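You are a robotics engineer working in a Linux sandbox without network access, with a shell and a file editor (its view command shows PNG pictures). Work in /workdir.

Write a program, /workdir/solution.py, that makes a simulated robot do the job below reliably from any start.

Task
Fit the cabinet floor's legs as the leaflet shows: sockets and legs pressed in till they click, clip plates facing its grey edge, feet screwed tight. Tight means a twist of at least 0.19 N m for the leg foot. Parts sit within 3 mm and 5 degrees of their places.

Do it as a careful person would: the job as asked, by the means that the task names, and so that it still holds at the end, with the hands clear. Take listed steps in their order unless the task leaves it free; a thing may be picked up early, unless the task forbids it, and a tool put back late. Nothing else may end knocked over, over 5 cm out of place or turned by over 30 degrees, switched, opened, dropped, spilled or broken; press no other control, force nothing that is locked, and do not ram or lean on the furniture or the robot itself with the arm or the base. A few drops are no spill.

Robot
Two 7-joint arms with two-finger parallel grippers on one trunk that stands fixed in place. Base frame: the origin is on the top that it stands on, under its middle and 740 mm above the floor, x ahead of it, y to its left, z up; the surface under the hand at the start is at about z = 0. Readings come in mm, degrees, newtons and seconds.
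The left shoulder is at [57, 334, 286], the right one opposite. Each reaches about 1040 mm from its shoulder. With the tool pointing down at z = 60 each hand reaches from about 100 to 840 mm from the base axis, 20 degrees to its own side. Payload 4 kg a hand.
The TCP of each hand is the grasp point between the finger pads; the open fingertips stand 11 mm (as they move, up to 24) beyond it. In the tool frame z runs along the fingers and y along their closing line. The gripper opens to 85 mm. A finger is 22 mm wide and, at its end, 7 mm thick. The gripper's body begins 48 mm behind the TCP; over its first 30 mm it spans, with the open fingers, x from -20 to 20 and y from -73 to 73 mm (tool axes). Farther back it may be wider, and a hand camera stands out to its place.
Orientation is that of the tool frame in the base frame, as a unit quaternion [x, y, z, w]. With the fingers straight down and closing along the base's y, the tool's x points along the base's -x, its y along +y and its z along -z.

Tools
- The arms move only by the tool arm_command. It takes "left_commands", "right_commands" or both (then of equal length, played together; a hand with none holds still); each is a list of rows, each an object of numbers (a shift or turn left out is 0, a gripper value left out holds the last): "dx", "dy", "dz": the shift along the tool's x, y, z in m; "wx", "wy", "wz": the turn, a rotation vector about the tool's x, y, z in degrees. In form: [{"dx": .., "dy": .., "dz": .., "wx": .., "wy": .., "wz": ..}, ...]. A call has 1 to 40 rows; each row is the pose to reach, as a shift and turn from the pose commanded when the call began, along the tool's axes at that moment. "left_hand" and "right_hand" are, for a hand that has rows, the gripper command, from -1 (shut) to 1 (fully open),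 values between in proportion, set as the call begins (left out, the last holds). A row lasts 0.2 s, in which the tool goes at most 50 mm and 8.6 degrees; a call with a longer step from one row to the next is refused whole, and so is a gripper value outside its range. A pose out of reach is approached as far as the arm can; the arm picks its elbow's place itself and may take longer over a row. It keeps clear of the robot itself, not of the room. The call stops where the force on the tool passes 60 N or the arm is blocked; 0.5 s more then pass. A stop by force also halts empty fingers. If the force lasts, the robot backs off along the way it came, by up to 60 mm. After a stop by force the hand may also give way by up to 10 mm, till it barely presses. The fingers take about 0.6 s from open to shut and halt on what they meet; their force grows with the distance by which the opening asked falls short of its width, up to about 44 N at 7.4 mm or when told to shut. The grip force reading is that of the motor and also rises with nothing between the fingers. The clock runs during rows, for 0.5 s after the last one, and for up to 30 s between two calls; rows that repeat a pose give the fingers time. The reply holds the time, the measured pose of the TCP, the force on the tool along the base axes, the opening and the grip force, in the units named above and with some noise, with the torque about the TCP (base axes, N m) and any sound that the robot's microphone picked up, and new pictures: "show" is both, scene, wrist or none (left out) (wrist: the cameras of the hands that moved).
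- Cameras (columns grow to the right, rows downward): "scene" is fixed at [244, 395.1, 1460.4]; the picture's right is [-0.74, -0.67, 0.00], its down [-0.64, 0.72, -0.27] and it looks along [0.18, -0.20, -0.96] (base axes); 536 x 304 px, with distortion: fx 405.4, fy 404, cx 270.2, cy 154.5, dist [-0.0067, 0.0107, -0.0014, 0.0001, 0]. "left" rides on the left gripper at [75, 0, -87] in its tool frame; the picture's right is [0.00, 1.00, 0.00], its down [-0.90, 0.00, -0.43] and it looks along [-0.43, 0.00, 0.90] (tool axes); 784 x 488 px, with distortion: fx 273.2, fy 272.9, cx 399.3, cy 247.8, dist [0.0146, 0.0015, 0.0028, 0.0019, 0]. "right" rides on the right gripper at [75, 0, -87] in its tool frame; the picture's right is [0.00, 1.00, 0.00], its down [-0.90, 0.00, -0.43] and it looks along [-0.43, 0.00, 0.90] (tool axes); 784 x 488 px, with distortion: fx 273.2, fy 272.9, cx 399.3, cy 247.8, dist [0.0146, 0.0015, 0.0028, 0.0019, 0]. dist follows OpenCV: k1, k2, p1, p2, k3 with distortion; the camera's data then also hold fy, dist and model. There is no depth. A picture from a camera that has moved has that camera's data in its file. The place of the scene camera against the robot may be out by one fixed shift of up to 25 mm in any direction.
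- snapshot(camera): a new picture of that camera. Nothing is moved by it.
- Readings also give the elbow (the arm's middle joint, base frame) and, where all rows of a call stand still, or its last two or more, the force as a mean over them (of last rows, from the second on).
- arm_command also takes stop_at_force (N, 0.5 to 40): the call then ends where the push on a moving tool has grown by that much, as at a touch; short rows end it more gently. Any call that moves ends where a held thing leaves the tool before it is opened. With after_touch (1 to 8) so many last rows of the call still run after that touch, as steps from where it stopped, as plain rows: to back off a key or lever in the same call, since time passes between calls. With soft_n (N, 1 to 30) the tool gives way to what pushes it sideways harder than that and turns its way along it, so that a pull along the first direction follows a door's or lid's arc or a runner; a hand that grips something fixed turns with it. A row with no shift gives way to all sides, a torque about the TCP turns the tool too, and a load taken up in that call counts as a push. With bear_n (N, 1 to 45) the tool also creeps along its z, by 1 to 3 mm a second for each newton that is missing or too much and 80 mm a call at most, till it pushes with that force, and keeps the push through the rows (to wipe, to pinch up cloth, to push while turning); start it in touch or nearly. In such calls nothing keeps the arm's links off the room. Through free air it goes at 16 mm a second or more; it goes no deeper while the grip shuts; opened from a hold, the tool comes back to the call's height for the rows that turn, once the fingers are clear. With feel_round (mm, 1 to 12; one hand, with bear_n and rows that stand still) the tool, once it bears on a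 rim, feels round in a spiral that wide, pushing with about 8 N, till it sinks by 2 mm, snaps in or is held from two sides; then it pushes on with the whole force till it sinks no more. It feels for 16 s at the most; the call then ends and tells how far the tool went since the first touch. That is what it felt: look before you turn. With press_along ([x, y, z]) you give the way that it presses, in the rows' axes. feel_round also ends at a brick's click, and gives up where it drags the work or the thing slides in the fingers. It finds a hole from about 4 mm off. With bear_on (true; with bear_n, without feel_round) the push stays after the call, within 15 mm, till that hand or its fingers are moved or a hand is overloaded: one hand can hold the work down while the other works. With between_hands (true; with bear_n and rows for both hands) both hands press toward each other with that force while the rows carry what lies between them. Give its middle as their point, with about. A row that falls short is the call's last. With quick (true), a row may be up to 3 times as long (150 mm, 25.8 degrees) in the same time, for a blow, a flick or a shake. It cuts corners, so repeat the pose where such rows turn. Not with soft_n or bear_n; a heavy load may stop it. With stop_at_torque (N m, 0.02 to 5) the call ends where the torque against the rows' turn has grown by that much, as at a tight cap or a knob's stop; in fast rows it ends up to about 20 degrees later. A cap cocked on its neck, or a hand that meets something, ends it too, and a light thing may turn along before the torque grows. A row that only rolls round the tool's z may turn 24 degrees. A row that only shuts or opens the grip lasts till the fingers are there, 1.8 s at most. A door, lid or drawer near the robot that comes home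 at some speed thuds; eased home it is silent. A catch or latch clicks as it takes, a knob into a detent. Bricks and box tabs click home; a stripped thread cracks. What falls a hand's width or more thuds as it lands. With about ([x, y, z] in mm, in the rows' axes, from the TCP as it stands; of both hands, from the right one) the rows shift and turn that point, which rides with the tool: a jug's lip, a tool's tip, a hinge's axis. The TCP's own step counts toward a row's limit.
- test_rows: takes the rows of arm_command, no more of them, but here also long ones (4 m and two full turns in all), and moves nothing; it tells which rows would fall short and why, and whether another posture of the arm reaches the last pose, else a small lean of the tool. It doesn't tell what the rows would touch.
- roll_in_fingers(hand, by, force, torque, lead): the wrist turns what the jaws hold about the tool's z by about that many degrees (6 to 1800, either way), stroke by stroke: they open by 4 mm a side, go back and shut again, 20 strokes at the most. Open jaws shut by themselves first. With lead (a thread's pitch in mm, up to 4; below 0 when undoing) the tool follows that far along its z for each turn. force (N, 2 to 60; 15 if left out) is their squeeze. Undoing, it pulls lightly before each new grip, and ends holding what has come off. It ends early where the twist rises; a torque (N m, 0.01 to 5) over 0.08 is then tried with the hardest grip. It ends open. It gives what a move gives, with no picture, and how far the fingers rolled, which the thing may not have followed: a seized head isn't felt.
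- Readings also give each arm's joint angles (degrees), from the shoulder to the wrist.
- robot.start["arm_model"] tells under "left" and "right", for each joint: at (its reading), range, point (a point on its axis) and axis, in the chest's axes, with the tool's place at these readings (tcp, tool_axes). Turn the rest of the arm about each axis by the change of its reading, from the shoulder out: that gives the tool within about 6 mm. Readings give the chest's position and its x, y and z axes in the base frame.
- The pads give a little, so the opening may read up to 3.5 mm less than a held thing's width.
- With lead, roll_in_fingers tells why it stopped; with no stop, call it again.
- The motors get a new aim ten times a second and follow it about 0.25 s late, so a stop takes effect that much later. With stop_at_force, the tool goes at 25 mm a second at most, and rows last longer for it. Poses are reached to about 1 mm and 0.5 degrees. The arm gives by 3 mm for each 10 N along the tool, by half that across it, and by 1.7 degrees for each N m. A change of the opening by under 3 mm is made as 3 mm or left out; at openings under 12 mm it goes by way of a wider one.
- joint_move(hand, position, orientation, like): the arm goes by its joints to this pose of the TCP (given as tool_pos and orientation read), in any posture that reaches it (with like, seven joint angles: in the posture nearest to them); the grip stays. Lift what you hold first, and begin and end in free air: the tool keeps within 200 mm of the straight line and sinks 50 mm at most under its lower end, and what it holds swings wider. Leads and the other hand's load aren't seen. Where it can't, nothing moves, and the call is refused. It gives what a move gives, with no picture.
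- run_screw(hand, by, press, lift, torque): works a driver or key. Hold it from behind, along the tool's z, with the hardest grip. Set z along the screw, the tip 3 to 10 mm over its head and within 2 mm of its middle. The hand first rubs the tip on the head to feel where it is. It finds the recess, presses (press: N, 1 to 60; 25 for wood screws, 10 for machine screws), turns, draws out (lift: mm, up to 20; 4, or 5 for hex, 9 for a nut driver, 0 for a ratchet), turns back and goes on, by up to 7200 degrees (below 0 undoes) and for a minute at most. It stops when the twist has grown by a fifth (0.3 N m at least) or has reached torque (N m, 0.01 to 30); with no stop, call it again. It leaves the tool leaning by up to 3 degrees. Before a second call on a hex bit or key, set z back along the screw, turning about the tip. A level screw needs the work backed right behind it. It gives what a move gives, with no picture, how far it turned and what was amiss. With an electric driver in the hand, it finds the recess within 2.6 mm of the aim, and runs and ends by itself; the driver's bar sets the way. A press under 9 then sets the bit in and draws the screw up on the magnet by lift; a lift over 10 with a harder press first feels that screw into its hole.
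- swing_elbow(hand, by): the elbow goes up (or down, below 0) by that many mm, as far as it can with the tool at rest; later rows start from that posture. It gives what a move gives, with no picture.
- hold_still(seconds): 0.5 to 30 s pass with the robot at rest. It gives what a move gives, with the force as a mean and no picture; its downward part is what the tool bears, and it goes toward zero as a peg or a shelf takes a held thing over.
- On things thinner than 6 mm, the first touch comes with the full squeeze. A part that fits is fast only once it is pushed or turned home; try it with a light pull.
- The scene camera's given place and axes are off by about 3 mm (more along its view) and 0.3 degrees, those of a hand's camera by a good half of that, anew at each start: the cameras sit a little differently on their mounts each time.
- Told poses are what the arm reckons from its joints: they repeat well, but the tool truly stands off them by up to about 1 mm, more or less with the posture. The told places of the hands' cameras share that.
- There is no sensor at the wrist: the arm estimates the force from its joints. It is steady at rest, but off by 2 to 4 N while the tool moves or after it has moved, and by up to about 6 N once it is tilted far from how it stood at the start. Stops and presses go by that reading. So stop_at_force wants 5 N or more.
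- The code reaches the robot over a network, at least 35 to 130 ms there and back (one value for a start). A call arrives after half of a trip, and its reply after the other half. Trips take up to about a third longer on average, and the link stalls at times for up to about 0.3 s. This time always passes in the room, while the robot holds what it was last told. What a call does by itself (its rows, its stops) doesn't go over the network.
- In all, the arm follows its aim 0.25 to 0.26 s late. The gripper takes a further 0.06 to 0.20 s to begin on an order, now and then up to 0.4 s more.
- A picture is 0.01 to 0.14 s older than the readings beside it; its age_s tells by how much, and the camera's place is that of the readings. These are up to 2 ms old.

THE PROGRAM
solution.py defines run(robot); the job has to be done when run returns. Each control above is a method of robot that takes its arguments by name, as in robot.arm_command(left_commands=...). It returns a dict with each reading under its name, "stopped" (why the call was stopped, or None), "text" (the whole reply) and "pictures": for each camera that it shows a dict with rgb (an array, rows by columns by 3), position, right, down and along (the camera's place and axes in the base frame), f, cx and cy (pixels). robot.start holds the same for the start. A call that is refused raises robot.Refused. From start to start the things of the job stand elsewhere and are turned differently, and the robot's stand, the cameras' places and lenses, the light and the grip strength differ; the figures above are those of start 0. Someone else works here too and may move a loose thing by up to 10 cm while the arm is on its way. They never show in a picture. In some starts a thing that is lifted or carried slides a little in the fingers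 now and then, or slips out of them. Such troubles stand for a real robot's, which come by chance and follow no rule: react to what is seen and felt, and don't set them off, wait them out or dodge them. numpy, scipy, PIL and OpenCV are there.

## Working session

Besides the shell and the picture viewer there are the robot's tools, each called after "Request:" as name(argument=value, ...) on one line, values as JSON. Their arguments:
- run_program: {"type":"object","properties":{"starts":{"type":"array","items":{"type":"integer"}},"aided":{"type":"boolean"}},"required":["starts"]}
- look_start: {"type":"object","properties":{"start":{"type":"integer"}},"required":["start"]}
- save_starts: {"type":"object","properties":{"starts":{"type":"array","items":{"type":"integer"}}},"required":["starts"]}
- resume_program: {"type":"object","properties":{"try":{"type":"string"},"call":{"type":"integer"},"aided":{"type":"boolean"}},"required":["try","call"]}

Start 0 reads:
time: 0.0
left_tool_pos: [464.4, 283.1, 252.3]
left_orientation: [0.0, 1.0, 0.0, 0.001]
left_ft_force: [0.0, 0.0, 0.0]
left_wrist_torque: [0.0, 0.0, 0.0]
left_finger_gap: 85.3
left_grip_force: 0.1
left_joint angles: [-38.7, 33.4, -71.5, 96.0, 32.8, 74.8, 141.0]
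left_elbow: [231.0, 479.0, 640.0]
right_tool_pos: [443.8, -121.6, 322.6]
right_orientation: [0.001, 1.0, 0.0, 0.001]
right_ft_force: [0.0, 0.0, 0.0]
right_wrist_torque: [0.0, 0.0, 0.0]
right_finger_gap: 85.3
right_grip_force: 0.1
right_joint angles: [3.2, 21.5, -37.1, 81.6, 13.0, 81.1, 139.6]
right_elbow: [210.8, -327.9, 678.9]
chest position: [0.0, -0.1, 285.8]
chest axes: [[1.0, -0.0002, 0.0], [0.0002, 1.0, 0.0], [0.0, 0.0, 1.0]]
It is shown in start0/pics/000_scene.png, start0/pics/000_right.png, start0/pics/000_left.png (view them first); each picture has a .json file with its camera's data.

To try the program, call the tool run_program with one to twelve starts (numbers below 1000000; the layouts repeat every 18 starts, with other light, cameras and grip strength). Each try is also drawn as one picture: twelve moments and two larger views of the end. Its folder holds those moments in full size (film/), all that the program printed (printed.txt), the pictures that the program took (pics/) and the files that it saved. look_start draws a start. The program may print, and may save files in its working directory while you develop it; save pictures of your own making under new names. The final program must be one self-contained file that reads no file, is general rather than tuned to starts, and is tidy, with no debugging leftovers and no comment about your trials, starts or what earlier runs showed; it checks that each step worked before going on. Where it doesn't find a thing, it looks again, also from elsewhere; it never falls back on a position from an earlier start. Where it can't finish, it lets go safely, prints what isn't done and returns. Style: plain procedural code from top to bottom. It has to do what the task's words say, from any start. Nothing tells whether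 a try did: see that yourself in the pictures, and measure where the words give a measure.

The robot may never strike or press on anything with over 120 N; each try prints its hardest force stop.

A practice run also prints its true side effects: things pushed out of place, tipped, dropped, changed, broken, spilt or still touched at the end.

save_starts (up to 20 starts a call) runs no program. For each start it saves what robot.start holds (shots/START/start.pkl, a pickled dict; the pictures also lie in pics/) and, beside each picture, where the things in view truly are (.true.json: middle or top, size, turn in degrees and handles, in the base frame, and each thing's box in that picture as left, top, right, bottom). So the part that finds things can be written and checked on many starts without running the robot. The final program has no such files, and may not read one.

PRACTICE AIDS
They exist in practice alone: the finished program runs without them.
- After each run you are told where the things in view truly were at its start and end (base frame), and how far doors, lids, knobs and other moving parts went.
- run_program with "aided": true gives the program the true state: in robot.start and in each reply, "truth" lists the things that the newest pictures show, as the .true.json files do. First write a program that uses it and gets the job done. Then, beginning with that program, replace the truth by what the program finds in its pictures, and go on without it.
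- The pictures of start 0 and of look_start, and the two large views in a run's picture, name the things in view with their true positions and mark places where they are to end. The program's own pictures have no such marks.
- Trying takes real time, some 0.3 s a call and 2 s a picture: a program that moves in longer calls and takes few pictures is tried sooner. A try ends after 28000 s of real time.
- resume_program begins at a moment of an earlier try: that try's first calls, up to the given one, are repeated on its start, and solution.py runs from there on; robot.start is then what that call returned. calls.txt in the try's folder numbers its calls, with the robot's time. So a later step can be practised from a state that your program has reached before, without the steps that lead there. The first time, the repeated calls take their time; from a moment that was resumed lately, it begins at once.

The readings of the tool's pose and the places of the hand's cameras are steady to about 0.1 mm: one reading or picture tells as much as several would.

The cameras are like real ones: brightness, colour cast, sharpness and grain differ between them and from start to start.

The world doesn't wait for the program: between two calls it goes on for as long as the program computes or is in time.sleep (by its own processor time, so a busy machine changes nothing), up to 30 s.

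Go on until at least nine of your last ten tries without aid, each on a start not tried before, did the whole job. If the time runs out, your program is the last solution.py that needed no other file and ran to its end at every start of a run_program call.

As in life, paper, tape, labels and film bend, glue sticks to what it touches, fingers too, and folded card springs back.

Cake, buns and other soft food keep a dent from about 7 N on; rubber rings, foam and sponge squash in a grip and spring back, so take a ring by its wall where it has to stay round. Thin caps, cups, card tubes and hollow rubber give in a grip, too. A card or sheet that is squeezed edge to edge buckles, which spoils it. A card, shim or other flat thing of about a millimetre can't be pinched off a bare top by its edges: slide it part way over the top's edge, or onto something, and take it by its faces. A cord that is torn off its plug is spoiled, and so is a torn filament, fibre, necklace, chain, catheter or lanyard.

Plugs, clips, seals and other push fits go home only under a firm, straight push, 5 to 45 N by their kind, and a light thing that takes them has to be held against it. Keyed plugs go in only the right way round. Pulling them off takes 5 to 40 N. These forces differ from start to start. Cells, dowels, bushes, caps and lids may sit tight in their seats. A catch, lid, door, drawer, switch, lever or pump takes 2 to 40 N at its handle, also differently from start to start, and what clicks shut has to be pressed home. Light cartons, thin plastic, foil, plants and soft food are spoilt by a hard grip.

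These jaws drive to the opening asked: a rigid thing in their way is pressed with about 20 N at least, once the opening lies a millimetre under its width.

```bash
cd /workdir; ls -laR . | head -50; cat start0/pics/*.json
```

```text
.:
total 16
drwxr-xr-x  4 agent agent 4096 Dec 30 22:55 .
drwxr-xr-x 22 root  root  4096 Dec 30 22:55 ..
drwxr-xr-x  2 agent agent 4096 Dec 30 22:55 pics
drwxr-xr-x  3 agent agent 4096 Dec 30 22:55 start0

./pics:
total 8
drwxr-xr-x 2 agent agent 4096 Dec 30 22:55 .
drwxr-xr-x 4 agent agent 4096 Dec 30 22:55 ..

./start0:
total 12
drwxr-xr-x 3 agent agent 4096 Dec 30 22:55 .
drwxr-xr-x 4 agent agent 4096 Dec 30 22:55 ..
drwxr-xr-x 2 agent agent 4096 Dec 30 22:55 pics

./start0/pics:
total 1200
drwxr-xr-x 2 agent agent   4096 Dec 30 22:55 .
drwxr-xr-x 3 agent agent   4096 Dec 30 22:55 ..
-rw-r--r-- 1 agent agent    269 Jan  1  1970 000_left.json
-rw-r--r-- 1 agent agent 443528 Jan  1  1970 000_left.png
-rw-r--r-- 1 agent agent    269 Jan  1  1970 000_right.json
-rw-r--r-- 1 agent agent 511381 Jan  1  1970 000_right.png
-rw-r--r-- 1 agent agent    274 Jan  1  1970 000_scene.json
-rw-r--r-- 1 agent agent 247672 Jan  1  1970 000_scene.png
{"position": [388.6, 283.1, 339.7], "right": [-0.0008, 1.0, 0.0001], "down": [0.9018, 0.0007, 0.4323], "along": [0.4323, 0.0004, -0.9018], "f": 273.2, "cx": 399.3, "cy": 247.8, "fy": 272.9, "dist": [0.0146, 0.0015, 0.0028, 0.0019, 0], "model": "radial", "age_s": 0.014}{"position": [368.6, -121.7, 409.5], "right": [0.0009, 1.0, 0.0012], "down": [0.9018, -0.0013, 0.4322], "along": [0.4322, 0.0006, -0.9018], "f": 273.2, "cx": 399.3, "cy": 247.8, "fy": 272.9, "dist": [0.0146, 0.0015, 0.0028, 0.0019, 0], "model": "radial", "age_s": 0.02}{"position": [244.0, 395.1, 1460.4], "right": [-0.7433, -0.669, 0.0], "down": [-0.6444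, 0.716, -0.2684], "along": [0.1795, -0.1995, -0.9633], "f": 405.4, "cx": 270.2, "cy": 154.5, "fy": 404.0, "dist": [-0.0067, 0.0107, -0.0014, 0.0001, 0], "model": "radial", "age_s": 0.047}
```

View /workdir/start0/pics/000_scene.png

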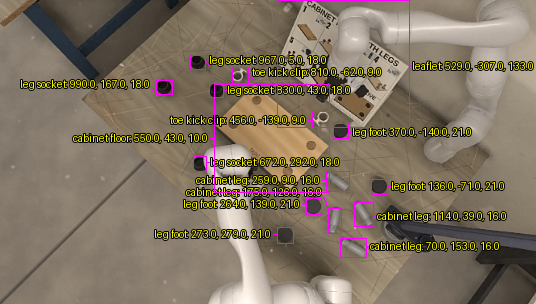

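View /workdir/start0/pics/000_right.png

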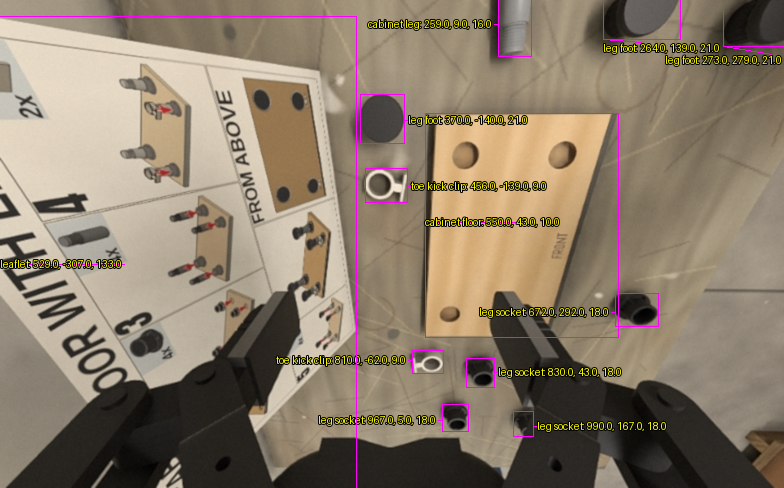

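View /workdir/start0/pics/000_left.png

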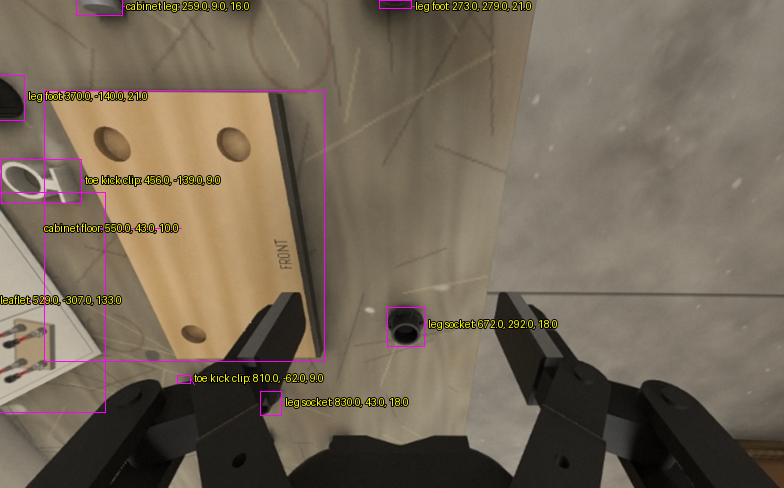

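Request:
save_starts(starts=[0,1,2,3,4,5,6,7,8,9,10,11,12,13,14,15,16,17])

```text
shots/0: start.pkl, pics/000_scene.true.json, pics/000_right.true.json, pics/000_left.true.json
shots/1: start.pkl, pics/000_scene.true.json, pics/000_right.true.json, pics/000_left.true.json
start 2: the simulator could not run this start; take another
shots/3: start.pkl, pics/000_scene.true.json, pics/000_right.true.json, pics/000_left.true.json
shots/4: start.pkl, pics/000_scene.true.json, pics/000_right.true.json, pics/000_left.true.json
shots/5: start.pkl, pics/000_scene.true.json, pics/000_right.true.json, pics/000_left.true.json
shots/6: start.pkl, pics/000_scene.true.json, pics/000_right.true.json, pics/000_left.true.json
shots/7: start.pkl, pics/000_scene.true.json, pics/000_right.true.json, pics/000_left.true.json
shots/8: start.pkl, pics/000_scene.true.json, pics/000_right.true.json, pics/000_left.true.json
shots/9: start.pkl, pics/000_scene.true.json, pics/000_right.true.json, pics/000_left.true.json
shots/10: start.pkl, pics/000_scene.true.json, pics/000_right.true.json, pics/000_left.true.json
start 11: the simulator could not run this start; take another
shots/12: start.pkl, pics/000_scene.true.json, pics/000_right.true.json, pics/000_left.true.json
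shots/13: start.pkl, pics/000_scene.true.json, pics/000_right.true.json, pics/000_left.true.json
shots/14: start.pkl, pics/000_scene.true.json, pics/000_right.true.json, pics/000_left.true.json
shots/15: start.pkl, pics/000_scene.true.json, pics/000_right.true.json, pics/000_left.true.json
shots/16: start.pkl, pics/000_scene.true.json, pics/000_right.true.json, pics/000_left.true.json
shots/17: start.pkl, pics/000_scene.true.json, pics/000_right.true.json, pics/000_left.true.json
```

```bash
cd /workdir; nproc; free -g; python3 -c "import sys; print(sys.version)"; pip list 2>/dev/null | head -50
```

```text
2
               total        used        free      shared  buff/cache   available
Mem:               3           0           3           0           0           3
Swap:              0           0           0
3.13.15 (main, Aug  5 2026, 12:25:43) [GCC 15.3.0]
```

```bash
cd /workdir; ls -R shots/0 shots/1; cat shots/0/pics/000_scene.true.json; echo; python3 -c "
import pickle
d=pickle.load(open('shots/0/start.pkl','rb'))
for k,v in d.items():
    if k=='pictures':
        for c,p in v.items(): print(c,{kk:(vv if kk!='rgb' else vv.shape) for kk,vv in p.items()})
    else: print(k,':',v)
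import numpy, scipy, cv2, PIL
print(numpy.__version__, scipy.__version__, cv2.__version__, PIL.__version__)
"
```

```text
shots/0:
pics
start.pkl

shots/0/pics:
000_left.json
000_left.png
000_left.true.json
000_right.json
000_right.png
000_right.true.json
000_scene.json
000_scene.png
000_scene.true.json

shots/1:
pics
start.pkl

shots/1/pics:
000_left.json
000_left.png
000_left.true.json
000_right.json
000_right.png
000_right.true.json
000_scene.json
000_scene.png
000_scene.true.json
{"time_s": 0.0, "things": [{"name": "toe kick clip", "centre": [456.0, -139.0, 9.0], "size": [42.0, 57.0, 18.0], "yaw": 171.0, "tilt": 0, "foot_top_z": [0.0, 18.0], "box": [312, 111, 329, 127]}, {"name": "toe kick clip", "centre": [810.0, -62.0, 9.0], "size": [42.0, 57.0, 18.0], "yaw": 7.0, "tilt": 0, "foot_top_z": [0.0, 18.0], "box": [232, 67, 248, 83]}, {"name": "leg socket", "centre": [990.0, 167.0, 18.0], "size": [56.0, 56.0, 36.0], "yaw": 140.0, "tilt": 0, "foot_top_z": [0.0, 37.0], "box": [156, 80, 172, 94]}, {"name": "cabinet leg", "centre": [70.0, 153.0, 16.0], "size": [32.0, 32.0, 84.0], "yaw": 12.0, "tilt": 90, "foot_top_z": [0.0, 32.0], "box": [340, 238, 366, 257]}, {"name": "leg foot", "centre": [264.0, 139.0, 21.0], "size": [54.0, 54.0, 41.0], "yaw": 97.0, "tilt": 0, "foot_top_z": [0.0, 41.0], "box": [306, 198, 321, 214]}, {"name": "leg socket", "centre": [672.0, 292.0, 18.0], "size": [56.0, 56.0, 36.0], "yaw": -80.0, "tilt": 0, "foot_top_z": [0.0, 37.0], "box": [193, 156, 206, 171]}, {"name": "cabinet leg", "centre": [259.0, 9.0, 16.0], "size": [32.0, 32.0, 84.0], "yaw": 5.0, "tilt": 90, "foot_top_z": [0.0, 32.0], "box": [326, 171, 349, 191]}, {"name": "leg foot", "centre": [273.0, 279.0, 21.0], "size": [54.0, 54.0, 41.0], "yaw": 116.0, "tilt": 0, "foot_top_z": [0.0, 41.0], "box":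 [277, 227, 293, 243]}, {"name": "leg socket", "centre": [830.0, 43.0, 18.0], "size": [56.0, 56.0, 36.0], "yaw": 158.0, "tilt": 0, "foot_top_z": [0.0, 37.0], "box": [209, 83, 223, 97]}, {"name": "cabinet leg", "centre": [175.0, 126.0, 16.0], "size": [32.0, 32.0, 84.0], "yaw": 119.0, "tilt": 90, "foot_top_z": [0.0, 32.0], "box": [328, 208, 341, 233]}, {"name": "leg foot", "centre": [136.0, -71.0, 21.0], "size": [54.0, 54.0, 41.0], "yaw": -51.0, "tilt": 0, "foot_top_z": [0.0, 41.0], "box": [371, 179, 387, 194]}, {"name": "leg socket", "centre": [967.0, 5.0, 18.0], "size": [56.0, 56.0, 36.0], "yaw": -144.0, "tilt": 0, "foot_top_z": [0.0, 37.0], "box": [190, 55, 205, 69]}, {"name": "cabinet leg", "centre": [114.0, 39.0, 16.0], "size": [32.0, 32.0, 84.0], "yaw": 161.0, "tilt": 90, "foot_top_z": [0.0, 32.0], "box": [354, 202, 373, 226]}, {"name": "leg foot", "centre": [370.0, -140.0, 21.0], "size": [54.0, 54.0, 41.0], "yaw": 175.0, "tilt": 0, "foot_top_z": [0.0, 41.0], "box": [333, 123, 348, 138]}, {"name": "leaflet", "centre": [529.0, -307.0, 133.0], "size": [420.0, 193.0, 265.0], "yaw": -178.0, "tilt": 0, "foot_top_z": [0.0, 265.0], "box": [277, 0, 409, 127]}, {"name": "cabinet floor", "centre": [550.0, 43.0, 10.0], "size": [370.0, 228.0, 20.0], "yaw": 180.0, "tilt": 0, "foot_top_z": [0.0, 20.0], "box": [214, 84, 329, 192]}]}
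stopped : None
text : time: 0.0
left_tool_pos: [464.4, 283.1, 252.3]
left_orientation: [0.0, 1.0, 0.0, 0.001]
left_ft_force: [0.0, 0.0, 0.0]
left_wrist_torque: [0.0, 0.0, 0.0]
left_finger_gap: 85.3
left_grip_force: 0.1
left_joint angles: [-38.7, 33.4, -71.5, 96.0, 32.8, 74.8, 141.0]
left_elbow: [231.0, 479.0, 640.0]
right_tool_pos: [443.8, -121.6, 322.6]
right_orientation: [0.001, 1.0, 0.0, 0.001]
right_ft_force: [0.0, 0.0, 0.0]
right_wrist_torque: [0.0, 0.0, 0.0]
right_finger_gap: 85.3
right_grip_force: 0.1
right_joint angles: [3.2, 21.5, -37.1, 81.6, 13.0, 81.1, 139.6]
right_elbow: [210.8, -327.9, 678.9]
chest position: [0.0, -0.1, 285.8]
chest axes: [[1.0, -0.0002, 0.0], [0.0002, 1.0, 0.0], [0.0, 0.0, 1.0]]
time : 0.0
left_tool_pos : [464.4, 283.1, 252.3]
left_orientation : [0.0, 1.0, 0.0, 0.001]
left_ft_force : [0.0, 0.0, 0.0]
left_wrist_torque : [0.0, 0.0, 0.0]
left_finger_gap : 85.3
left_grip_force : 0.1
left_joint angles : [-38.7, 33.4, -71.5, 96.0, 32.8, 74.8, 141.0]
left_elbow : [231.0, 479.0, 640.0]
right_tool_pos : [443.8, -121.6, 322.6]
right_orientation : [0.001, 1.0, 0.0, 0.001]
right_ft_force : [0.0, 0.0, 0.0]
right_wrist_torque : [0.0, 0.0, 0.0]
right_finger_gap : 85.3
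right_grip_force : 0.1
right_joint angles : [3.2, 21.5, -37.1, 81.6, 13.0, 81.1, 139.6]
right_elbow : [210.8, -327.9, 678.9]
chest position : [0.0, -0.1, 285.8]
chest axes : [[1.0, -0.0002, 0.0], [0.0002, 1.0, 0.0], [0.0, 0.0, 1.0]]
scene {'position': array([ 244. ,  395.1, 1460.4]), 'right': array([-0.7433, -0.669 ,  0.    ]), 'down': array([-0.6444,  0.716 , -0.2684]), 'along': array([ 0.1795, -0.1995, -0.9633]), 'f': 405.4, 'cx': 270.2, 'cy': 154.5, 'fy': 404.0, 'dist': array([-0.0067,  0.0107, -0.0014,  0.0001,  0.    ]), 'model': 'radial', 'age_s': 0.047, 'rgb': (304, 536, 3)}
right {'position': array([ 368.6, -121.7,  409.5]), 'right': array([9.0e-04, 1.0e+00, 1.2e-03]), 'down': array([ 0.9018, -0.0013,  0.4322]), 'along': array([ 4.322e-01,  6.000e-04, -9.018e-01]), 'f': 273.2, 'cx': 399.3, 'cy': 247.8, 'fy': 272.9, 'dist': array([0.0146, 0.0015, 0.0028, 0.0019, 0.    ]), 'model': 'radial', 'age_s': 0.02, 'rgb': (488, 784, 3)}
left {'position': array([388.6, 283.1, 339.7]), 'right': array([-8.e-04,  1.e+00,  1.e-04]), 'down': array([9.018e-01, 7.000e-04, 4.323e-01]), 'along': array([ 4.323e-01,  4.000e-04, -9.018e-01]), 'f': 273.2, 'cx': 399.3, 'cy': 247.8, 'fy': 272.9, 'dist': array([0.0146, 0.0015, 0.0028, 0.0019, 0.    ]), 'model': 'radial', 'age_s': 0.014, 'rgb': (488, 784, 3)}
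arm_model : {'left': {'at': [-38.7, 33.41, -71.53, 95.98, 32.8, 74.83, 140.96], 'range': [[-175.0, 175.0], [-126.0, 126.0], [-175.0, 175.0], [2.0, 145.0], [-175.0, 175.0], [-117.0, 117.0], [-175.0, 175.0]], 'point': [[60.0, 330.0, -128.3], [56.6, 334.2, 0.0], [143.1, 411.6, 175.6], [230.8, 479.3, 354.6], [384.5, 347.9, 303.6], [463.9, 283.4, 276.0], [464.0, 283.3, 108.6]], 'axis': [[0.0, 0.0, -1.0], [-0.6253, 0.7804, 0.0], [0.4298, 0.3443, 0.8347], [0.4198, 0.7423, -0.5223], [0.7503, -0.6076, -0.2605], [0.6295, 0.777, 0.0007], [0.0015, -0.0002, -1.0]], 'slides': [False, False, False, False, False, False, False], 'tcp': [464.2, 283.2, -33.5], 'tool_axes': [[-1.0, -0.0005, -0.0015], [-0.0005, 1.0, -0.0002], [0.0015, -0.0002, -1.0]]}, 'right': {'at': [3.24, 21.52, -37.11, 81.55, 12.95, 81.14, 139.55], 'range': [[-175.0, 175.0], [-126.0, 126.0], [-175.0, 175.0], [2.0, 145.0], [-175.0, 175.0], [-117.0, 117.0], [-175.0, 175.0]], 'point': [[60.0, -330.0, -128.3], [60.3, -335.4, 0.0], [137.7, -337.4, 195.8], [210.9, -328.1, 392.9], [363.9, -189.8, 362.5], [443.5, -121.8, 346.3], [443.6, -121.6, 178.8]], 'axis': [[0.0, 0.0, 1.0], [-0.0565, 0.9984, 0.0], [-0.3662, -0.0207, -0.9303], [-0.6054, 0.7645, 0.2213], [-0.7528, -0.6403, 0.1527], [-0.648, 0.7617, -0.0002], [-0.0012, -0.0007, 1.0]], 'slides': [False, False, False, False, False, False, False], 'tcp': [443.8, -121.5, 36.8], 'tool_axes': [[-1.0, 0.001, -0.0012], [0.001, 1.0, 0.0007], [0.0012, 0.0007, -1.0]]}}
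2.3.5 1.16.1 4.12.0 12.3.0
```

```bash
cd /workdir; mkdir -p tmp; cat > tmp/mont.py <<'E'
import pickle, numpy as np, cv2, glob, json, os
ims=[]
ss=sorted(int(s) for s in os.listdir('shots'))
for s in ss:
    d=pickle.load(open(f'shots/{s}/start.pkl','rb'))
    im=d['pictures']['scene']['rgb'].copy()
    cv2.putText(im,str(s),(5,25),0,0.9,(255,255,0),2)
    ims.append(im)
    t=json.load(open(f'shots/{s}/pics/000_scene.true.json'))['things']
    print(s,'cam',d['pictures']['scene']['position'],d['pictures']['scene']['f'], im.shape, d['pictures']['left']['rgb'].shape, d['pictures']['left']['f'], d['left_tool_pos'],d['right_tool_pos'], d['chest position'])
    for x in sorted(t,key=lambda x:x['name']): print('   ',x['name'],x['centre'],x['size'],x['yaw'],x['tilt'])
ims=[cv2.resize(i,(536,304)) for i in ims]
for k in range(0,len(ims),9):
    g=ims[k:k+9]
    while len(g)<9:g.append(g[0]*0)
    cv2.imwrite(f'tmp/m{k//9}.png',np.vstack([np.hstack(g[i:i+3]) for i in (0,3,6)])[...,::-1])
E
python3 tmp/mont.py
```

```text
0 cam [ 244.   395.1 1460.4] 405.4 (304, 536, 3) (488, 784, 3) 273.2 [464.4, 283.1, 252.3] [443.8, -121.6, 322.6] [0.0, -0.1, 285.8]
    cabinet floor [550.0, 43.0, 10.0] [370.0, 228.0, 20.0] 180.0 0
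    cabinet leg [70.0, 153.0, 16.0] [32.0, 32.0, 84.0] 12.0 90
    cabinet leg [259.0, 9.0, 16.0] [32.0, 32.0, 84.0] 5.0 90
    cabinet leg [175.0, 126.0, 16.0] [32.0, 32.0, 84.0] 119.0 90
    cabinet leg [114.0, 39.0, 16.0] [32.0, 32.0, 84.0] 161.0 90
    leaflet [529.0, -307.0, 133.0] [420.0, 193.0, 265.0] -178.0 0
    leg foot [264.0, 139.0, 21.0] [54.0, 54.0, 41.0] 97.0 0
    leg foot [273.0, 279.0, 21.0] [54.0, 54.0, 41.0] 116.0 0
    leg foot [136.0, -71.0, 21.0] [54.0, 54.0, 41.0] -51.0 0
    leg foot [370.0, -140.0, 21.0] [54.0, 54.0, 41.0] 175.0 0
    leg socket [990.0, 167.0, 18.0] [56.0, 56.0, 36.0] 140.0 0
    leg socket [672.0, 292.0, 18.0] [56.0, 56.0, 36.0] -80.0 0
    leg socket [830.0, 43.0, 18.0] [56.0, 56.0, 36.0] 158.0 0
    leg socket [967.0, 5.0, 18.0] [56.0, 56.0, 36.0] -144.0 0
    toe kick clip [456.0, -139.0, 9.0] [42.0, 57.0, 18.0] 171.0 0
    toe kick clip [810.0, -62.0, 9.0] [42.0, 57.0, 18.0] 7.0 0
1 cam [  42.6  -39.5 1092.1] 404.9 (304, 536, 3) (488, 784, 3) 273.2 [422.1, 182.6, 325.8] [474.3, -266.6, 344.1] [0.0, 0.0, 285.9]
    cabinet floor [257.0, 150.0, 10.0] [370.0, 228.0, 20.0] -90.0 0
    cabinet leg [283.0, -122.0, 16.0] [32.0, 32.0, 84.0] -82.0 90
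    cabinet leg [451.0, 16.0, 16.0] [32.0, 32.0, 84.0] -96.0 90
    cabinet leg [343.0, -328.0, 16.0] [32.0, 32.0, 84.0] 108.0 90
    cabinet leg [237.0, -238.0, 16.0] [32.0, 32.0, 84.0] 17.0 90
    leaflet [603.0, 63.0, 133.0] [420.0, 193.0, 265.0] -92.0 0
    leg foot [160.0, -321.0, 21.0] [54.0, 54.0, 41.0] -59.0 0
    leg foot [109.0, -160.0, 21.0] [54.0, 54.0, 41.0] -123.0 0
    leg foot [423.0, -269.0, 21.0] [54.0, 54.0, 41.0] 161.0 0
    leg foot [345.0, -152.0, 21.0] [54.0, 54.0, 41.0] -32.0 0
    leg socket [173.0, 425.0, 18.0] [56.0, 56.0, 36.0] -14.0 0
    leg socket [160.0, 532.0, 18.0] [56.0, 56.0, 36.0] 30.0 0
    leg socket [428.0, 123.0, 18.0] [56.0, 56.0, 36.0] 137.0 0
    leg socket [-12.0, 241.0, 18.0] [56.0, 56.0, 36.0] 29.0 0
    toe kick clip [352.0, 455.0, 9.0] [42.0, 57.0, 18.0] -18.0 0
    toe kick clip [280.0, 541.0, 9.0] [42.0, 57.0, 18.0] -144.0 0
3 cam [  13.7  -91.1 1075.7] 321.9 (304, 536, 3) (488, 784, 3) 273.2 [436.8, 143.8, 317.8] [428.6, -167.7, 311.3] [0.2, -0.0, 285.8]
    cabinet floor [307.0, 150.0, 10.0] [370.0, 228.0, 20.0] -90.0 0
    cabinet leg [301.0, -300.0, 16.0] [32.0, 32.0, 84.0] 146.0 90
    cabinet leg [485.0, 58.0, 16.0] [32.0, 32.0, 84.0] 112.0 90
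    cabinet leg [350.0, -102.0, 16.0] [32.0, 32.0, 84.0] 4.0 90
    cabinet leg [415.0, -181.0, 16.0] [32.0, 32.0, 84.0] 8.0 90
    leaflet [652.0, 214.0, 133.0] [420.0, 193.0, 265.0] -96.0 0
    leg foot [25.0, -100.0, 21.0] [54.0, 54.0, 41.0] -155.0 0
    leg foot [248.0, -117.0, 21.0] [54.0, 54.0, 41.0] -161.0 0
    leg foot [127.0, -81.0, 21.0] [54.0, 54.0, 41.0] 160.0 0
    leg foot [301.0, -207.0, 21.0] [54.0, 54.0, 41.0] 55.0 0
    leg socket [281.0, 407.0, 18.0] [56.0, 56.0, 36.0] -25.0 0
    leg socket [261.0, 592.0, 18.0] [56.0, 56.0, 36.0] 34.0 0
    leg socket [516.0, 544.0, 18.0] [56.0, 56.0, 36.0] 15.0 0
    leg socket [469.0, 373.0, 18.0] [56.0, 56.0, 36.0] -7.0 0
    toe kick clip [387.0, 388.0, 9.0] [42.0, 57.0, 18.0] -17.0 0
    toe kick clip [157.0, 412.0, 9.0] [42.0, 57.0, 18.0] -71.0 0
4 cam [  14.  -112.2 1155.3] 275.4 (304, 536, 3) (488, 784, 3) 273.2 [536.1, 89.3, 257.0] [455.7, -296.3, 305.2] [0.2, 0.0, 285.9]
    cabinet floor [307.0, 100.0, 10.0] [370.0, 228.0, 20.0] -90.0 0
    cabinet leg [41.0, -161.0, 16.0] [32.0, 32.0, 84.0] -70.0 90
    cabinet leg [391.0, -161.0, 16.0] [32.0, 32.0, 84.0] -33.0 90
    cabinet leg [247.0, -399.0, 16.0] [32.0, 32.0, 84.0] 10.0 90
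    cabinet leg [565.0, -252.0, 16.0] [32.0, 32.0, 84.0] -96.0 90
    leaflet [594.0, 98.0, 133.0] [420.0, 193.0, 265.0] -87.0 0
    leg foot [202.0, -136.0, 21.0] [54.0, 54.0, 41.0] -95.0 0
    leg foot [357.0, -258.0, 21.0] [54.0, 54.0, 41.0] -131.0 0
    leg foot [223.0, -277.0, 21.0] [54.0, 54.0, 41.0] 38.0 0
    leg foot [444.0, -375.0, 21.0] [54.0, 54.0, 41.0] 57.0 0
    leg socket [156.0, 462.0, 18.0] [56.0, 56.0, 36.0] -16.0 0
    leg socket [94.0, 224.0, 18.0] [56.0, 56.0, 36.0] -71.0 0
    leg socket [317.0, 356.0, 18.0] [56.0, 56.0, 36.0] 47.0 0
    leg socket [338.0, 443.0, 18.0] [56.0, 56.0, 36.0] 174.0 0
    toe kick clip [399.0, 335.0, 9.0] [42.0, 57.0, 18.0] -1.0 0
    toe kick clip [430.0, 504.0, 9.0] [42.0, 57.0, 18.0] 77.0 0
5 cam [-247.2  700.1 1253.8] 342.6 (304, 536, 3) (488, 784, 3) 273.2 [535.8, 90.0, 242.9] [520.3, -437.1, 308.9] [0.0, 0.1, 285.7]
    cabinet floor [307.0, 100.0, 10.0] [370.0, 228.0, 20.0] -90.0 0
    cabinet leg [458.0, -70.0, 16.0] [32.0, 32.0, 84.0] -46.0 90
    cabinet leg [389.0, -410.0, 16.0] [32.0, 32.0, 84.0] 110.0 90
    cabinet leg [267.0, -356.0, 16.0] [32.0, 32.0, 84.0] -93.0 90
    cabinet leg [102.0, -116.0, 16.0] [32.0, 32.0, 84.0] 36.0 90
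    leaflet [643.0, 106.0, 133.0] [420.0, 193.0, 265.0] -82.0 0
    leg foot [354.0, -174.0, 21.0] [54.0, 54.0, 41.0] 167.0 0
    leg foot [240.0, -260.0, 21.0] [54.0, 54.0, 41.0] -61.0 0
    leg foot [480.0, -219.0, 21.0] [54.0, 54.0, 41.0] -87.0 0
    leg foot [436.0, -143.0, 21.0] [54.0, 54.0, 41.0] -180.0 0
    leg socket [111.0, 490.0, 18.0] [56.0, 56.0, 36.0] -77.0 0
    leg socket [227.0, 358.0, 18.0] [56.0, 56.0, 36.0] -91.0 0
    leg socket [415.0, 353.0, 18.0] [56.0, 56.0, 36.0] 52.0 0
    leg socket [317.0, 379.0, 18.0] [56.0, 56.0, 36.0] 43.0 0
    toe kick clip [206.0, 504.0, 9.0] [42.0, 57.0, 18.0] 4.0 0
    toe kick clip [558.0, 475.0, 9.0] [42.0, 57.0, 18.0] 4.0 0
6 cam [ -82.   125.8 1105.8] 364.4 (304, 536, 3) (488, 784, 3) 273.2 [542.4, -15.0, 296.5] [443.0, -380.5, 326.7] [0.0, -0.1, 285.6]
    cabinet floor [307.0, 0.0, 10.0] [370.0, 228.0, 20.0] -90.0 0
    cabinet leg [85.0, -95.0, 16.0] [32.0, 32.0, 84.0] -140.0 90
    cabinet leg [168.0, -350.0, 16.0] [32.0, 32.0, 84.0] -147.0 90
    cabinet leg [450.0, -255.0, 16.0] [32.0, 32.0, 84.0] 11.0 90
    cabinet leg [371.0, -385.0, 16.0] [32.0, 32.0, 84.0] 58.0 90
    leaflet [631.0, -56.0, 133.0] [420.0, 193.0, 265.0] -92.0 0
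    leg foot [33.0, -211.0, 21.0] [54.0, 54.0, 41.0] -52.0 0
    leg foot [503.0, -343.0, 21.0] [54.0, 54.0, 41.0] -92.0 0
    leg foot [193.0, -444.0, 21.0] [54.0, 54.0, 41.0] 36.0 0
    leg foot [348.0, -256.0, 21.0] [54.0, 54.0, 41.0] 2.0 0
    leg socket [76.0, 173.0, 18.0] [56.0, 56.0, 36.0] 126.0 0
    leg socket [366.0, 281.0, 18.0] [56.0, 56.0, 36.0] 166.0 0
    leg socket [472.0, -18.0, 18.0] [56.0, 56.0, 36.0] 91.0 0
    leg socket [277.0, 492.0, 18.0] [56.0, 56.0, 36.0] 21.0 0
    toe kick clip [425.0, 362.0, 9.0] [42.0, 57.0, 18.0] 76.0 0
    toe kick clip [263.0, 311.0, 9.0] [42.0, 57.0, 18.0] 11.0 0
7 cam [   6.2  -70.6 1082.9] 364.4 (304, 536, 3) (488, 784, 3) 273.2 [512.6, 180.5, 242.4] [488.9, -238.6, 274.5] [0.2, -0.1, 285.8]
    cabinet floor [307.0, 100.0, 10.0] [370.0, 228.0, 20.0] -90.0 0
    cabinet leg [467.0, 106.0, 16.0] [32.0, 32.0, 84.0] -47.0 90
    cabinet leg [300.0, -144.0, 16.0] [32.0, 32.0, 84.0] 127.0 90
    cabinet leg [321.0, -260.0, 16.0] [32.0, 32.0, 84.0] 66.0 90
    cabinet leg [177.0, -279.0, 16.0] [32.0, 32.0, 84.0] 8.0 90
    leaflet [647.0, 173.0, 133.0] [420.0, 193.0, 265.0] -98.0 0
    leg foot [443.0, -327.0, 21.0] [54.0, 54.0, 41.0] 29.0 0
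    leg foot [288.0, -422.0, 21.0] [54.0, 54.0, 41.0] -53.0 0
    leg foot [501.0, -110.0, 21.0] [54.0, 54.0, 41.0] 10.0 0
    leg foot [211.0, -179.0, 21.0] [54.0, 54.0, 41.0] -10.0 0
    leg socket [264.0, 358.0, 18.0] [56.0, 56.0, 36.0] -45.0 0
    leg socket [141.0, 439.0, 18.0] [56.0, 56.0, 36.0] -142.0 0
    leg socket [108.0, 170.0, 18.0] [56.0, 56.0, 36.0] 42.0 0
    leg socket [228.0, 473.0, 18.0] [56.0, 56.0, 36.0] -88.0 0
    toe kick clip [434.0, 368.0, 9.0] [42.0, 57.0, 18.0] -19.0 0
    toe kick clip [355.0, 514.0, 9.0] [42.0, 57.0, 18.0] -90.0 0
8 cam [-206.9 1557.7 1142.6] 405.4 (304, 536, 3) (488, 784, 3) 273.2 [441.2, 133.1, 249.4] [480.8, -253.9, 252.4] [0.0, 0.1, 285.8]
    cabinet floor [307.0, 200.0, 10.0] [370.0, 228.0, 20.0] -90.0 0
    cabinet leg [123.0, -241.0, 16.0] [32.0, 32.0, 84.0] 102.0 90
    cabinet leg [414.0, -179.0, 16.0] [32.0, 32.0, 84.0] 25.0 90
    cabinet leg [410.0, -64.0, 16.0] [32.0, 32.0, 84.0] 43.0 90
    cabinet leg [350.0, -314.0, 16.0] [32.0, 32.0, 84.0] 30.0 90
    leaflet [650.0, 117.0, 133.0] [420.0, 193.0, 265.0] -93.0 0
    leg foot [316.0, -60.0, 21.0] [54.0, 54.0, 41.0] 105.0 0
    leg foot [220.0, -279.0, 21.0] [54.0, 54.0, 41.0] 88.0 0
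    leg socket [157.0, 478.0, 18.0] [56.0, 56.0, 36.0] 162.0 0
    leg socket [505.0, 570.0, 18.0] [56.0, 56.0, 36.0] -72.0 0
    leg socket [253.0, 469.0, 18.0] [56.0, 56.0, 36.0] 12.0 0
    toe kick clip [467.0, 456.0, 9.0] [42.0, 57.0, 18.0] 25.0 0
    toe kick clip [316.0, 600.0, 9.0] [42.0, 57.0, 18.0] -102.0 0
9 cam [-162.7 -267.4  988.1] 254.7 (304, 536, 3) (488, 784, 3) 273.2 [417.0, 194.0, 286.5] [423.3, -179.4, 318.1] [-0.1, -0.1, 285.7]
    cabinet floor [307.0, 200.0, 10.0] [370.0, 228.0, 20.0] -90.0 0
    cabinet leg [100.0, -128.0, 16.0] [32.0, 32.0, 84.0] 48.0 90
    cabinet leg [192.0, -96.0, 16.0] [32.0, 32.0, 84.0] -80.0 90
    cabinet leg [405.0, -77.0, 16.0] [32.0, 32.0, 84.0] 48.0 90
    cabinet leg [189.0, -274.0, 16.0] [32.0, 32.0, 84.0] 120.0 90
    leaflet [634.0, 178.0, 133.0] [420.0, 193.0, 265.0] -87.0 0
    leg foot [370.0, -306.0, 21.0] [54.0, 54.0, 41.0] -11.0 0
    leg foot [430.0, -215.0, 21.0] [54.0, 54.0, 41.0] 87.0 0
    leg foot [285.0, -37.0, 21.0] [54.0, 54.0, 41.0] -102.0 0
    leg foot [329.0, -180.0, 21.0] [54.0, 54.0, 41.0] 74.0 0
    leg socket [376.0, 442.0, 18.0] [56.0, 56.0, 36.0] -21.0 0
    leg socket [50.0, 495.0, 18.0] [56.0, 56.0, 36.0] 33.0 0
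    leg socket [273.0, 486.0, 18.0] [56.0, 56.0, 36.0] -41.0 0
    leg socket [315.0, 615.0, 18.0] [56.0, 56.0, 36.0] 43.0 0
    toe kick clip [591.0, 503.0, 9.0] [42.0, 57.0, 18.0] 136.0 0
    toe kick clip [471.0, 177.0, 9.0] [42.0, 57.0, 18.0] -56.0 0
10 cam [ 705.7  385.5 1143.4] 303.9 (304, 536, 3) (488, 784, 3) 273.2 [414.9, 198.6, 312.9] [429.7, -162.1, 307.7] [0.0, 0.0, 285.8]
    cabinet floor [550.0, 43.0, 10.0] [370.0, 228.0, 20.0] 180.0 0
    cabinet leg [177.0, -19.0, 16.0] [32.0, 32.0, 84.0] -78.0 90
    cabinet leg [103.0, -178.0, 16.0] [32.0, 32.0, 84.0] -150.0 90
    cabinet leg [158.0, 264.0, 16.0] [32.0, 32.0, 84.0] -153.0 90
    cabinet leg [129.0, 131.0, 16.0] [32.0, 32.0, 84.0] 68.0 90
    leaflet [551.0, -276.0, 133.0] [420.0, 193.0, 265.0] 179.0 0
    leg foot [284.0, 28.0, 21.0] [54.0, 54.0, 41.0] -164.0 0
    leg foot [279.0, 120.0, 21.0] [54.0, 54.0, 41.0] -111.0 0
    leg foot [276.0, -139.0, 21.0] [54.0, 54.0, 41.0] -99.0 0
    leg foot [324.0, 285.0, 21.0] [54.0, 54.0, 41.0] -178.0 0
    leg socket [974.0, 12.0, 18.0] [56.0, 56.0, 36.0] -180.0 0
    leg socket [812.0, 92.0, 18.0] [56.0, 56.0, 36.0] 125.0 0
    leg socket [562.0, 235.0, 18.0] [56.0, 56.0, 36.0] 91.0 0
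    leg socket [651.0, -127.0, 18.0] [56.0, 56.0, 36.0] -12.0 0
    toe kick clip [745.0, -120.0, 9.0] [42.0, 57.0, 18.0] 20.0 0
    toe kick clip [749.0, 250.0, 9.0] [42.0, 57.0, 18.0] -36.0 0
12 cam [ -75.5  -51.1 1111.5] 375.1 (304, 536, 3) (488, 784, 3) 273.2 [376.2, -2.5, 259.3] [453.1, -439.3, 309.5] [-0.2, -0.0, 285.9]
    cabinet floor [257.0, 50.0, 10.0] [370.0, 228.0, 20.0] -90.0 0
    cabinet leg [225.0, -265.0, 16.0] [32.0, 32.0, 84.0] -73.0 90
    cabinet leg [395.0, -191.0, 16.0] [32.0, 32.0, 84.0] 176.0 90
    cabinet leg [227.0, -424.0, 16.0] [32.0, 32.0, 84.0] -138.0 90
    cabinet leg [338.0, -270.0, 16.0] [32.0, 32.0, 84.0] -67.0 90
    leaflet [581.0, -15.0, 133.0] [420.0, 193.0, 265.0] -90.0 0
    leg foot [55.0, -120.0, 21.0] [54.0, 54.0, 41.0] -31.0 0
    leg foot [95.0, -225.0, 21.0] [54.0, 54.0, 41.0] 156.0 0
    leg foot [437.0, -352.0, 21.0] [54.0, 54.0, 41.0] 155.0 0
    leg foot [-29.0, -220.0, 21.0] [54.0, 54.0, 41.0] 32.0 0
    leg socket [450.0, 300.0, 18.0] [56.0, 56.0, 36.0] 32.0 0
    leg socket [38.0, 134.0, 18.0] [56.0, 56.0, 36.0] 149.0 0
    toe kick clip [234.0, 370.0, 9.0] [42.0, 57.0, 18.0] 29.0 0
    toe kick clip [430.0, 393.0, 9.0] [42.0, 57.0, 18.0] -129.0 0
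13 cam [  70.6   99.7 1113.3] 335.5 (304, 536, 3) (488, 784, 3) 273.2 [474.1, 265.7, 287.8] [422.5, -181.1, 321.9] [-0.0, 0.1, 285.5]
    cabinet floor [307.0, 200.0, 10.0] [370.0, 228.0, 20.0] -90.0 0
    cabinet leg [197.0, -176.0, 16.0] [32.0, 32.0, 84.0] -42.0 90
    cabinet leg [295.0, -280.0, 16.0] [32.0, 32.0, 84.0] 5.0 90
    cabinet leg [472.0, -65.0, 16.0] [32.0, 32.0, 84.0] 92.0 90
    cabinet leg [256.0, -41.0, 16.0] [32.0, 32.0, 84.0] 29.0 90
    leaflet [651.0, 134.0, 133.0] [420.0, 193.0, 265.0] -89.0 0
    leg foot [496.0, -181.0, 21.0] [54.0, 54.0, 41.0] 45.0 0
    leg foot [124.0, 202.0, 21.0] [54.0, 54.0, 41.0] 2.0 0
    leg foot [162.0, -71.0, 21.0] [54.0, 54.0, 41.0] -83.0 0
    leg foot [393.0, -193.0, 21.0] [54.0, 54.0, 41.0] -132.0 0
    leg socket [122.0, 454.0, 18.0] [56.0, 56.0, 36.0] 59.0 0
    leg socket [428.0, 600.0, 18.0] [56.0, 56.0, 36.0] -50.0 0
    leg socket [232.0, 464.0, 18.0] [56.0, 56.0, 36.0] 9.0 0
    leg socket [430.0, 478.0, 18.0] [56.0, 56.0, 36.0] 145.0 0
    toe kick clip [325.0, 507.0, 9.0] [42.0, 57.0, 18.0] 137.0 0
14 cam [ -23.8 -197.4 1102.5] 332.4 (304, 536, 3) (488, 784, 3) 273.2 [440.8, 130.8, 276.1] [424.4, -177.1, 337.6] [0.1, -0.0, 285.7]
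    cabinet floor [307.0, 150.0, 10.0] [370.0, 228.0, 20.0] -90.0 0
    cabinet leg [345.0, -306.0, 16.0] [32.0, 32.0, 84.0] 97.0 90
    cabinet leg [243.0, -82.0, 16.0] [32.0, 32.0, 84.0] -14.0 90
    cabinet leg [128.0, -68.0, 16.0] [32.0, 32.0, 84.0] 27.0 90
    cabinet leg [243.0, -234.0, 16.0] [32.0, 32.0, 84.0] -44.0 90
    leaflet [560.0, 130.0, 133.0] [420.0, 193.0, 265.0] -86.0 0
    leg foot [157.0, -332.0, 21.0] [54.0, 54.0, 41.0] 19.0 0
    leg foot [490.0, -233.0, 21.0] [54.0, 54.0, 41.0] -40.0 0
    leg foot [127.0, -183.0, 21.0] [54.0, 54.0, 41.0] 40.0 0
    leg foot [340.0, -189.0, 21.0] [54.0, 54.0, 41.0] -122.0 0
    leg socket [108.0, 34.0, 18.0] [56.0, 56.0, 36.0] -127.0 0
    leg socket [162.0, 539.0, 18.0] [56.0, 56.0, 36.0] 176.0 0
    leg socket [242.0, 400.0, 18.0] [56.0, 56.0, 36.0] -88.0 0
    leg socket [471.0, 519.0, 18.0] [56.0, 56.0, 36.0] 159.0 0
    toe kick clip [251.0, 507.0, 9.0] [42.0, 57.0, 18.0] 59.0 0
    toe kick clip [333.0, 427.0, 9.0] [42.0, 57.0, 18.0] 19.0 0
15 cam [ 148.7 1046.9  410.8] 382.4 (304, 536, 3) (488, 784, 3) 273.2 [539.6, 65.7, 333.9] [428.2, -334.9, 271.2] [-0.2, 0.1, 285.8]
    cabinet floor [307.0, 100.0, 10.0] [370.0, 228.0, 20.0] -90.0 0
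    cabinet leg [517.0, -245.0, 16.0] [32.0, 32.0, 84.0] 156.0 90
    cabinet leg [199.0, -255.0, 16.0] [32.0, 32.0, 84.0] 145.0 90
    cabinet leg [475.0, -374.0, 16.0] [32.0, 32.0, 84.0] -91.0 90
    cabinet leg [62.0, -112.0, 16.0] [32.0, 32.0, 84.0] -47.0 90
    leaflet [650.0, 86.0, 133.0] [420.0, 193.0, 265.0] -93.0 0
    leg foot [362.0, -158.0, 21.0] [54.0, 54.0, 41.0] 164.0 0
    leg foot [266.0, -158.0, 21.0] [54.0, 54.0, 41.0] 61.0 0
    leg foot [96.0, -233.0, 21.0] [54.0, 54.0, 41.0] -43.0 0
    leg foot [260.0, -348.0, 21.0] [54.0, 54.0, 41.0] 90.0 0
    leg socket [82.0, 462.0, 18.0] [56.0, 56.0, 36.0] -21.0 0
    leg socket [275.0, 555.0, 18.0] [56.0, 56.0, 36.0] -54.0 0
    leg socket [341.0, 415.0, 18.0] [56.0, 56.0, 36.0] 117.0 0
    toe kick clip [511.0, 352.0, 9.0] [42.0, 57.0, 18.0] 54.0 0
    toe kick clip [503.0, 474.0, 9.0] [42.0, 57.0, 18.0] -21.0 0
16 cam [  26.6 -144.9 1098.4] 331.4 (304, 536, 3) (488, 784, 3) 273.2 [439.0, 135.9, 321.5] [465.1, -281.9, 271.5] [0.2, -0.1, 285.9]
    cabinet floor [307.0, 150.0, 10.0] [370.0, 228.0, 20.0] -90.0 0
    cabinet leg [328.0, -336.0, 16.0] [32.0, 32.0, 84.0] 169.0 90
    cabinet leg [261.0, -138.0, 16.0] [32.0, 32.0, 84.0] 157.0 90
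    cabinet leg [443.0, -132.0, 16.0] [32.0, 32.0, 84.0] -101.0 90
    cabinet leg [373.0, -139.0, 16.0] [32.0, 32.0, 84.0] 101.0 90
    leaflet [613.0, 140.0, 133.0] [420.0, 193.0, 265.0] -82.0 0
    leg foot [170.0, -324.0, 21.0] [54.0, 54.0, 41.0] 86.0 0
    leg foot [105.0, 144.0, 21.0] [54.0, 54.0, 41.0] -2.0 0
    leg foot [26.0, -109.0, 21.0] [54.0, 54.0, 41.0] -124.0 0
    leg foot [471.0, -272.0, 21.0] [54.0, 54.0, 41.0] 67.0 0
    leg socket [268.0, 488.0, 18.0] [56.0, 56.0, 36.0] -176.0 0
    leg socket [157.0, 520.0, 18.0] [56.0, 56.0, 36.0] 80.0 0
    leg socket [352.0, 400.0, 18.0] [56.0, 56.0, 36.0] -133.0 0
    leg socket [319.0, 586.0, 18.0] [56.0, 56.0, 36.0] 127.0 0
    toe kick clip [500.0, 455.0, 9.0] [42.0, 57.0, 18.0] 65.0 0
    toe kick clip [527.0, 540.0, 9.0] [42.0, 57.0, 18.0] 58.0 0
17 cam [-170.2   78.2 1473.6] 405.4 (304, 536, 3) (488, 784, 3) 273.2 [465.5, 280.4, 348.5] [444.2, -119.1, 294.4] [-0.1, -0.0, 285.8]
    cabinet floor [307.0, 200.0, 10.0] [370.0, 228.0, 20.0] -90.0 0
    cabinet leg [164.0, -89.0, 16.0] [32.0, 32.0, 84.0] 173.0 90
    cabinet leg [455.0, -166.0, 16.0] [32.0, 32.0, 84.0] 155.0 90
    cabinet leg [383.0, -75.0, 16.0] [32.0, 32.0, 84.0] 130.0 90
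    cabinet leg [169.0, -196.0, 16.0] [32.0, 32.0, 84.0] 172.0 90
    leaflet [641.0, 245.0, 133.0] [420.0, 193.0, 265.0] -96.0 0
    leg foot [235.0, -293.0, 21.0] [54.0, 54.0, 41.0] 101.0 0
    leg foot [106.0, 56.0, 21.0] [54.0, 54.0, 41.0] -43.0 0
    leg foot [253.0, -73.0, 21.0] [54.0, 54.0, 41.0] 87.0 0
    leg foot [362.0, -254.0, 21.0] [54.0, 54.0, 41.0] -114.0 0
    leg socket [246.0, 456.0, 18.0] [56.0, 56.0, 36.0] 116.0 0
    leg socket [128.0, 533.0, 18.0] [56.0, 56.0, 36.0] -52.0 0
    leg socket [355.0, 626.0, 18.0] [56.0, 56.0, 36.0] 94.0 0
    leg socket [363.0, 495.0, 18.0] [56.0, 56.0, 36.0] -175.0 0
    toe kick clip [225.0, 686.0, 9.0] [42.0, 57.0, 18.0] 0.0 0
    toe kick clip [462.0, 443.0, 9.0] [42.0, 57.0, 18.0] 66.0 0
```

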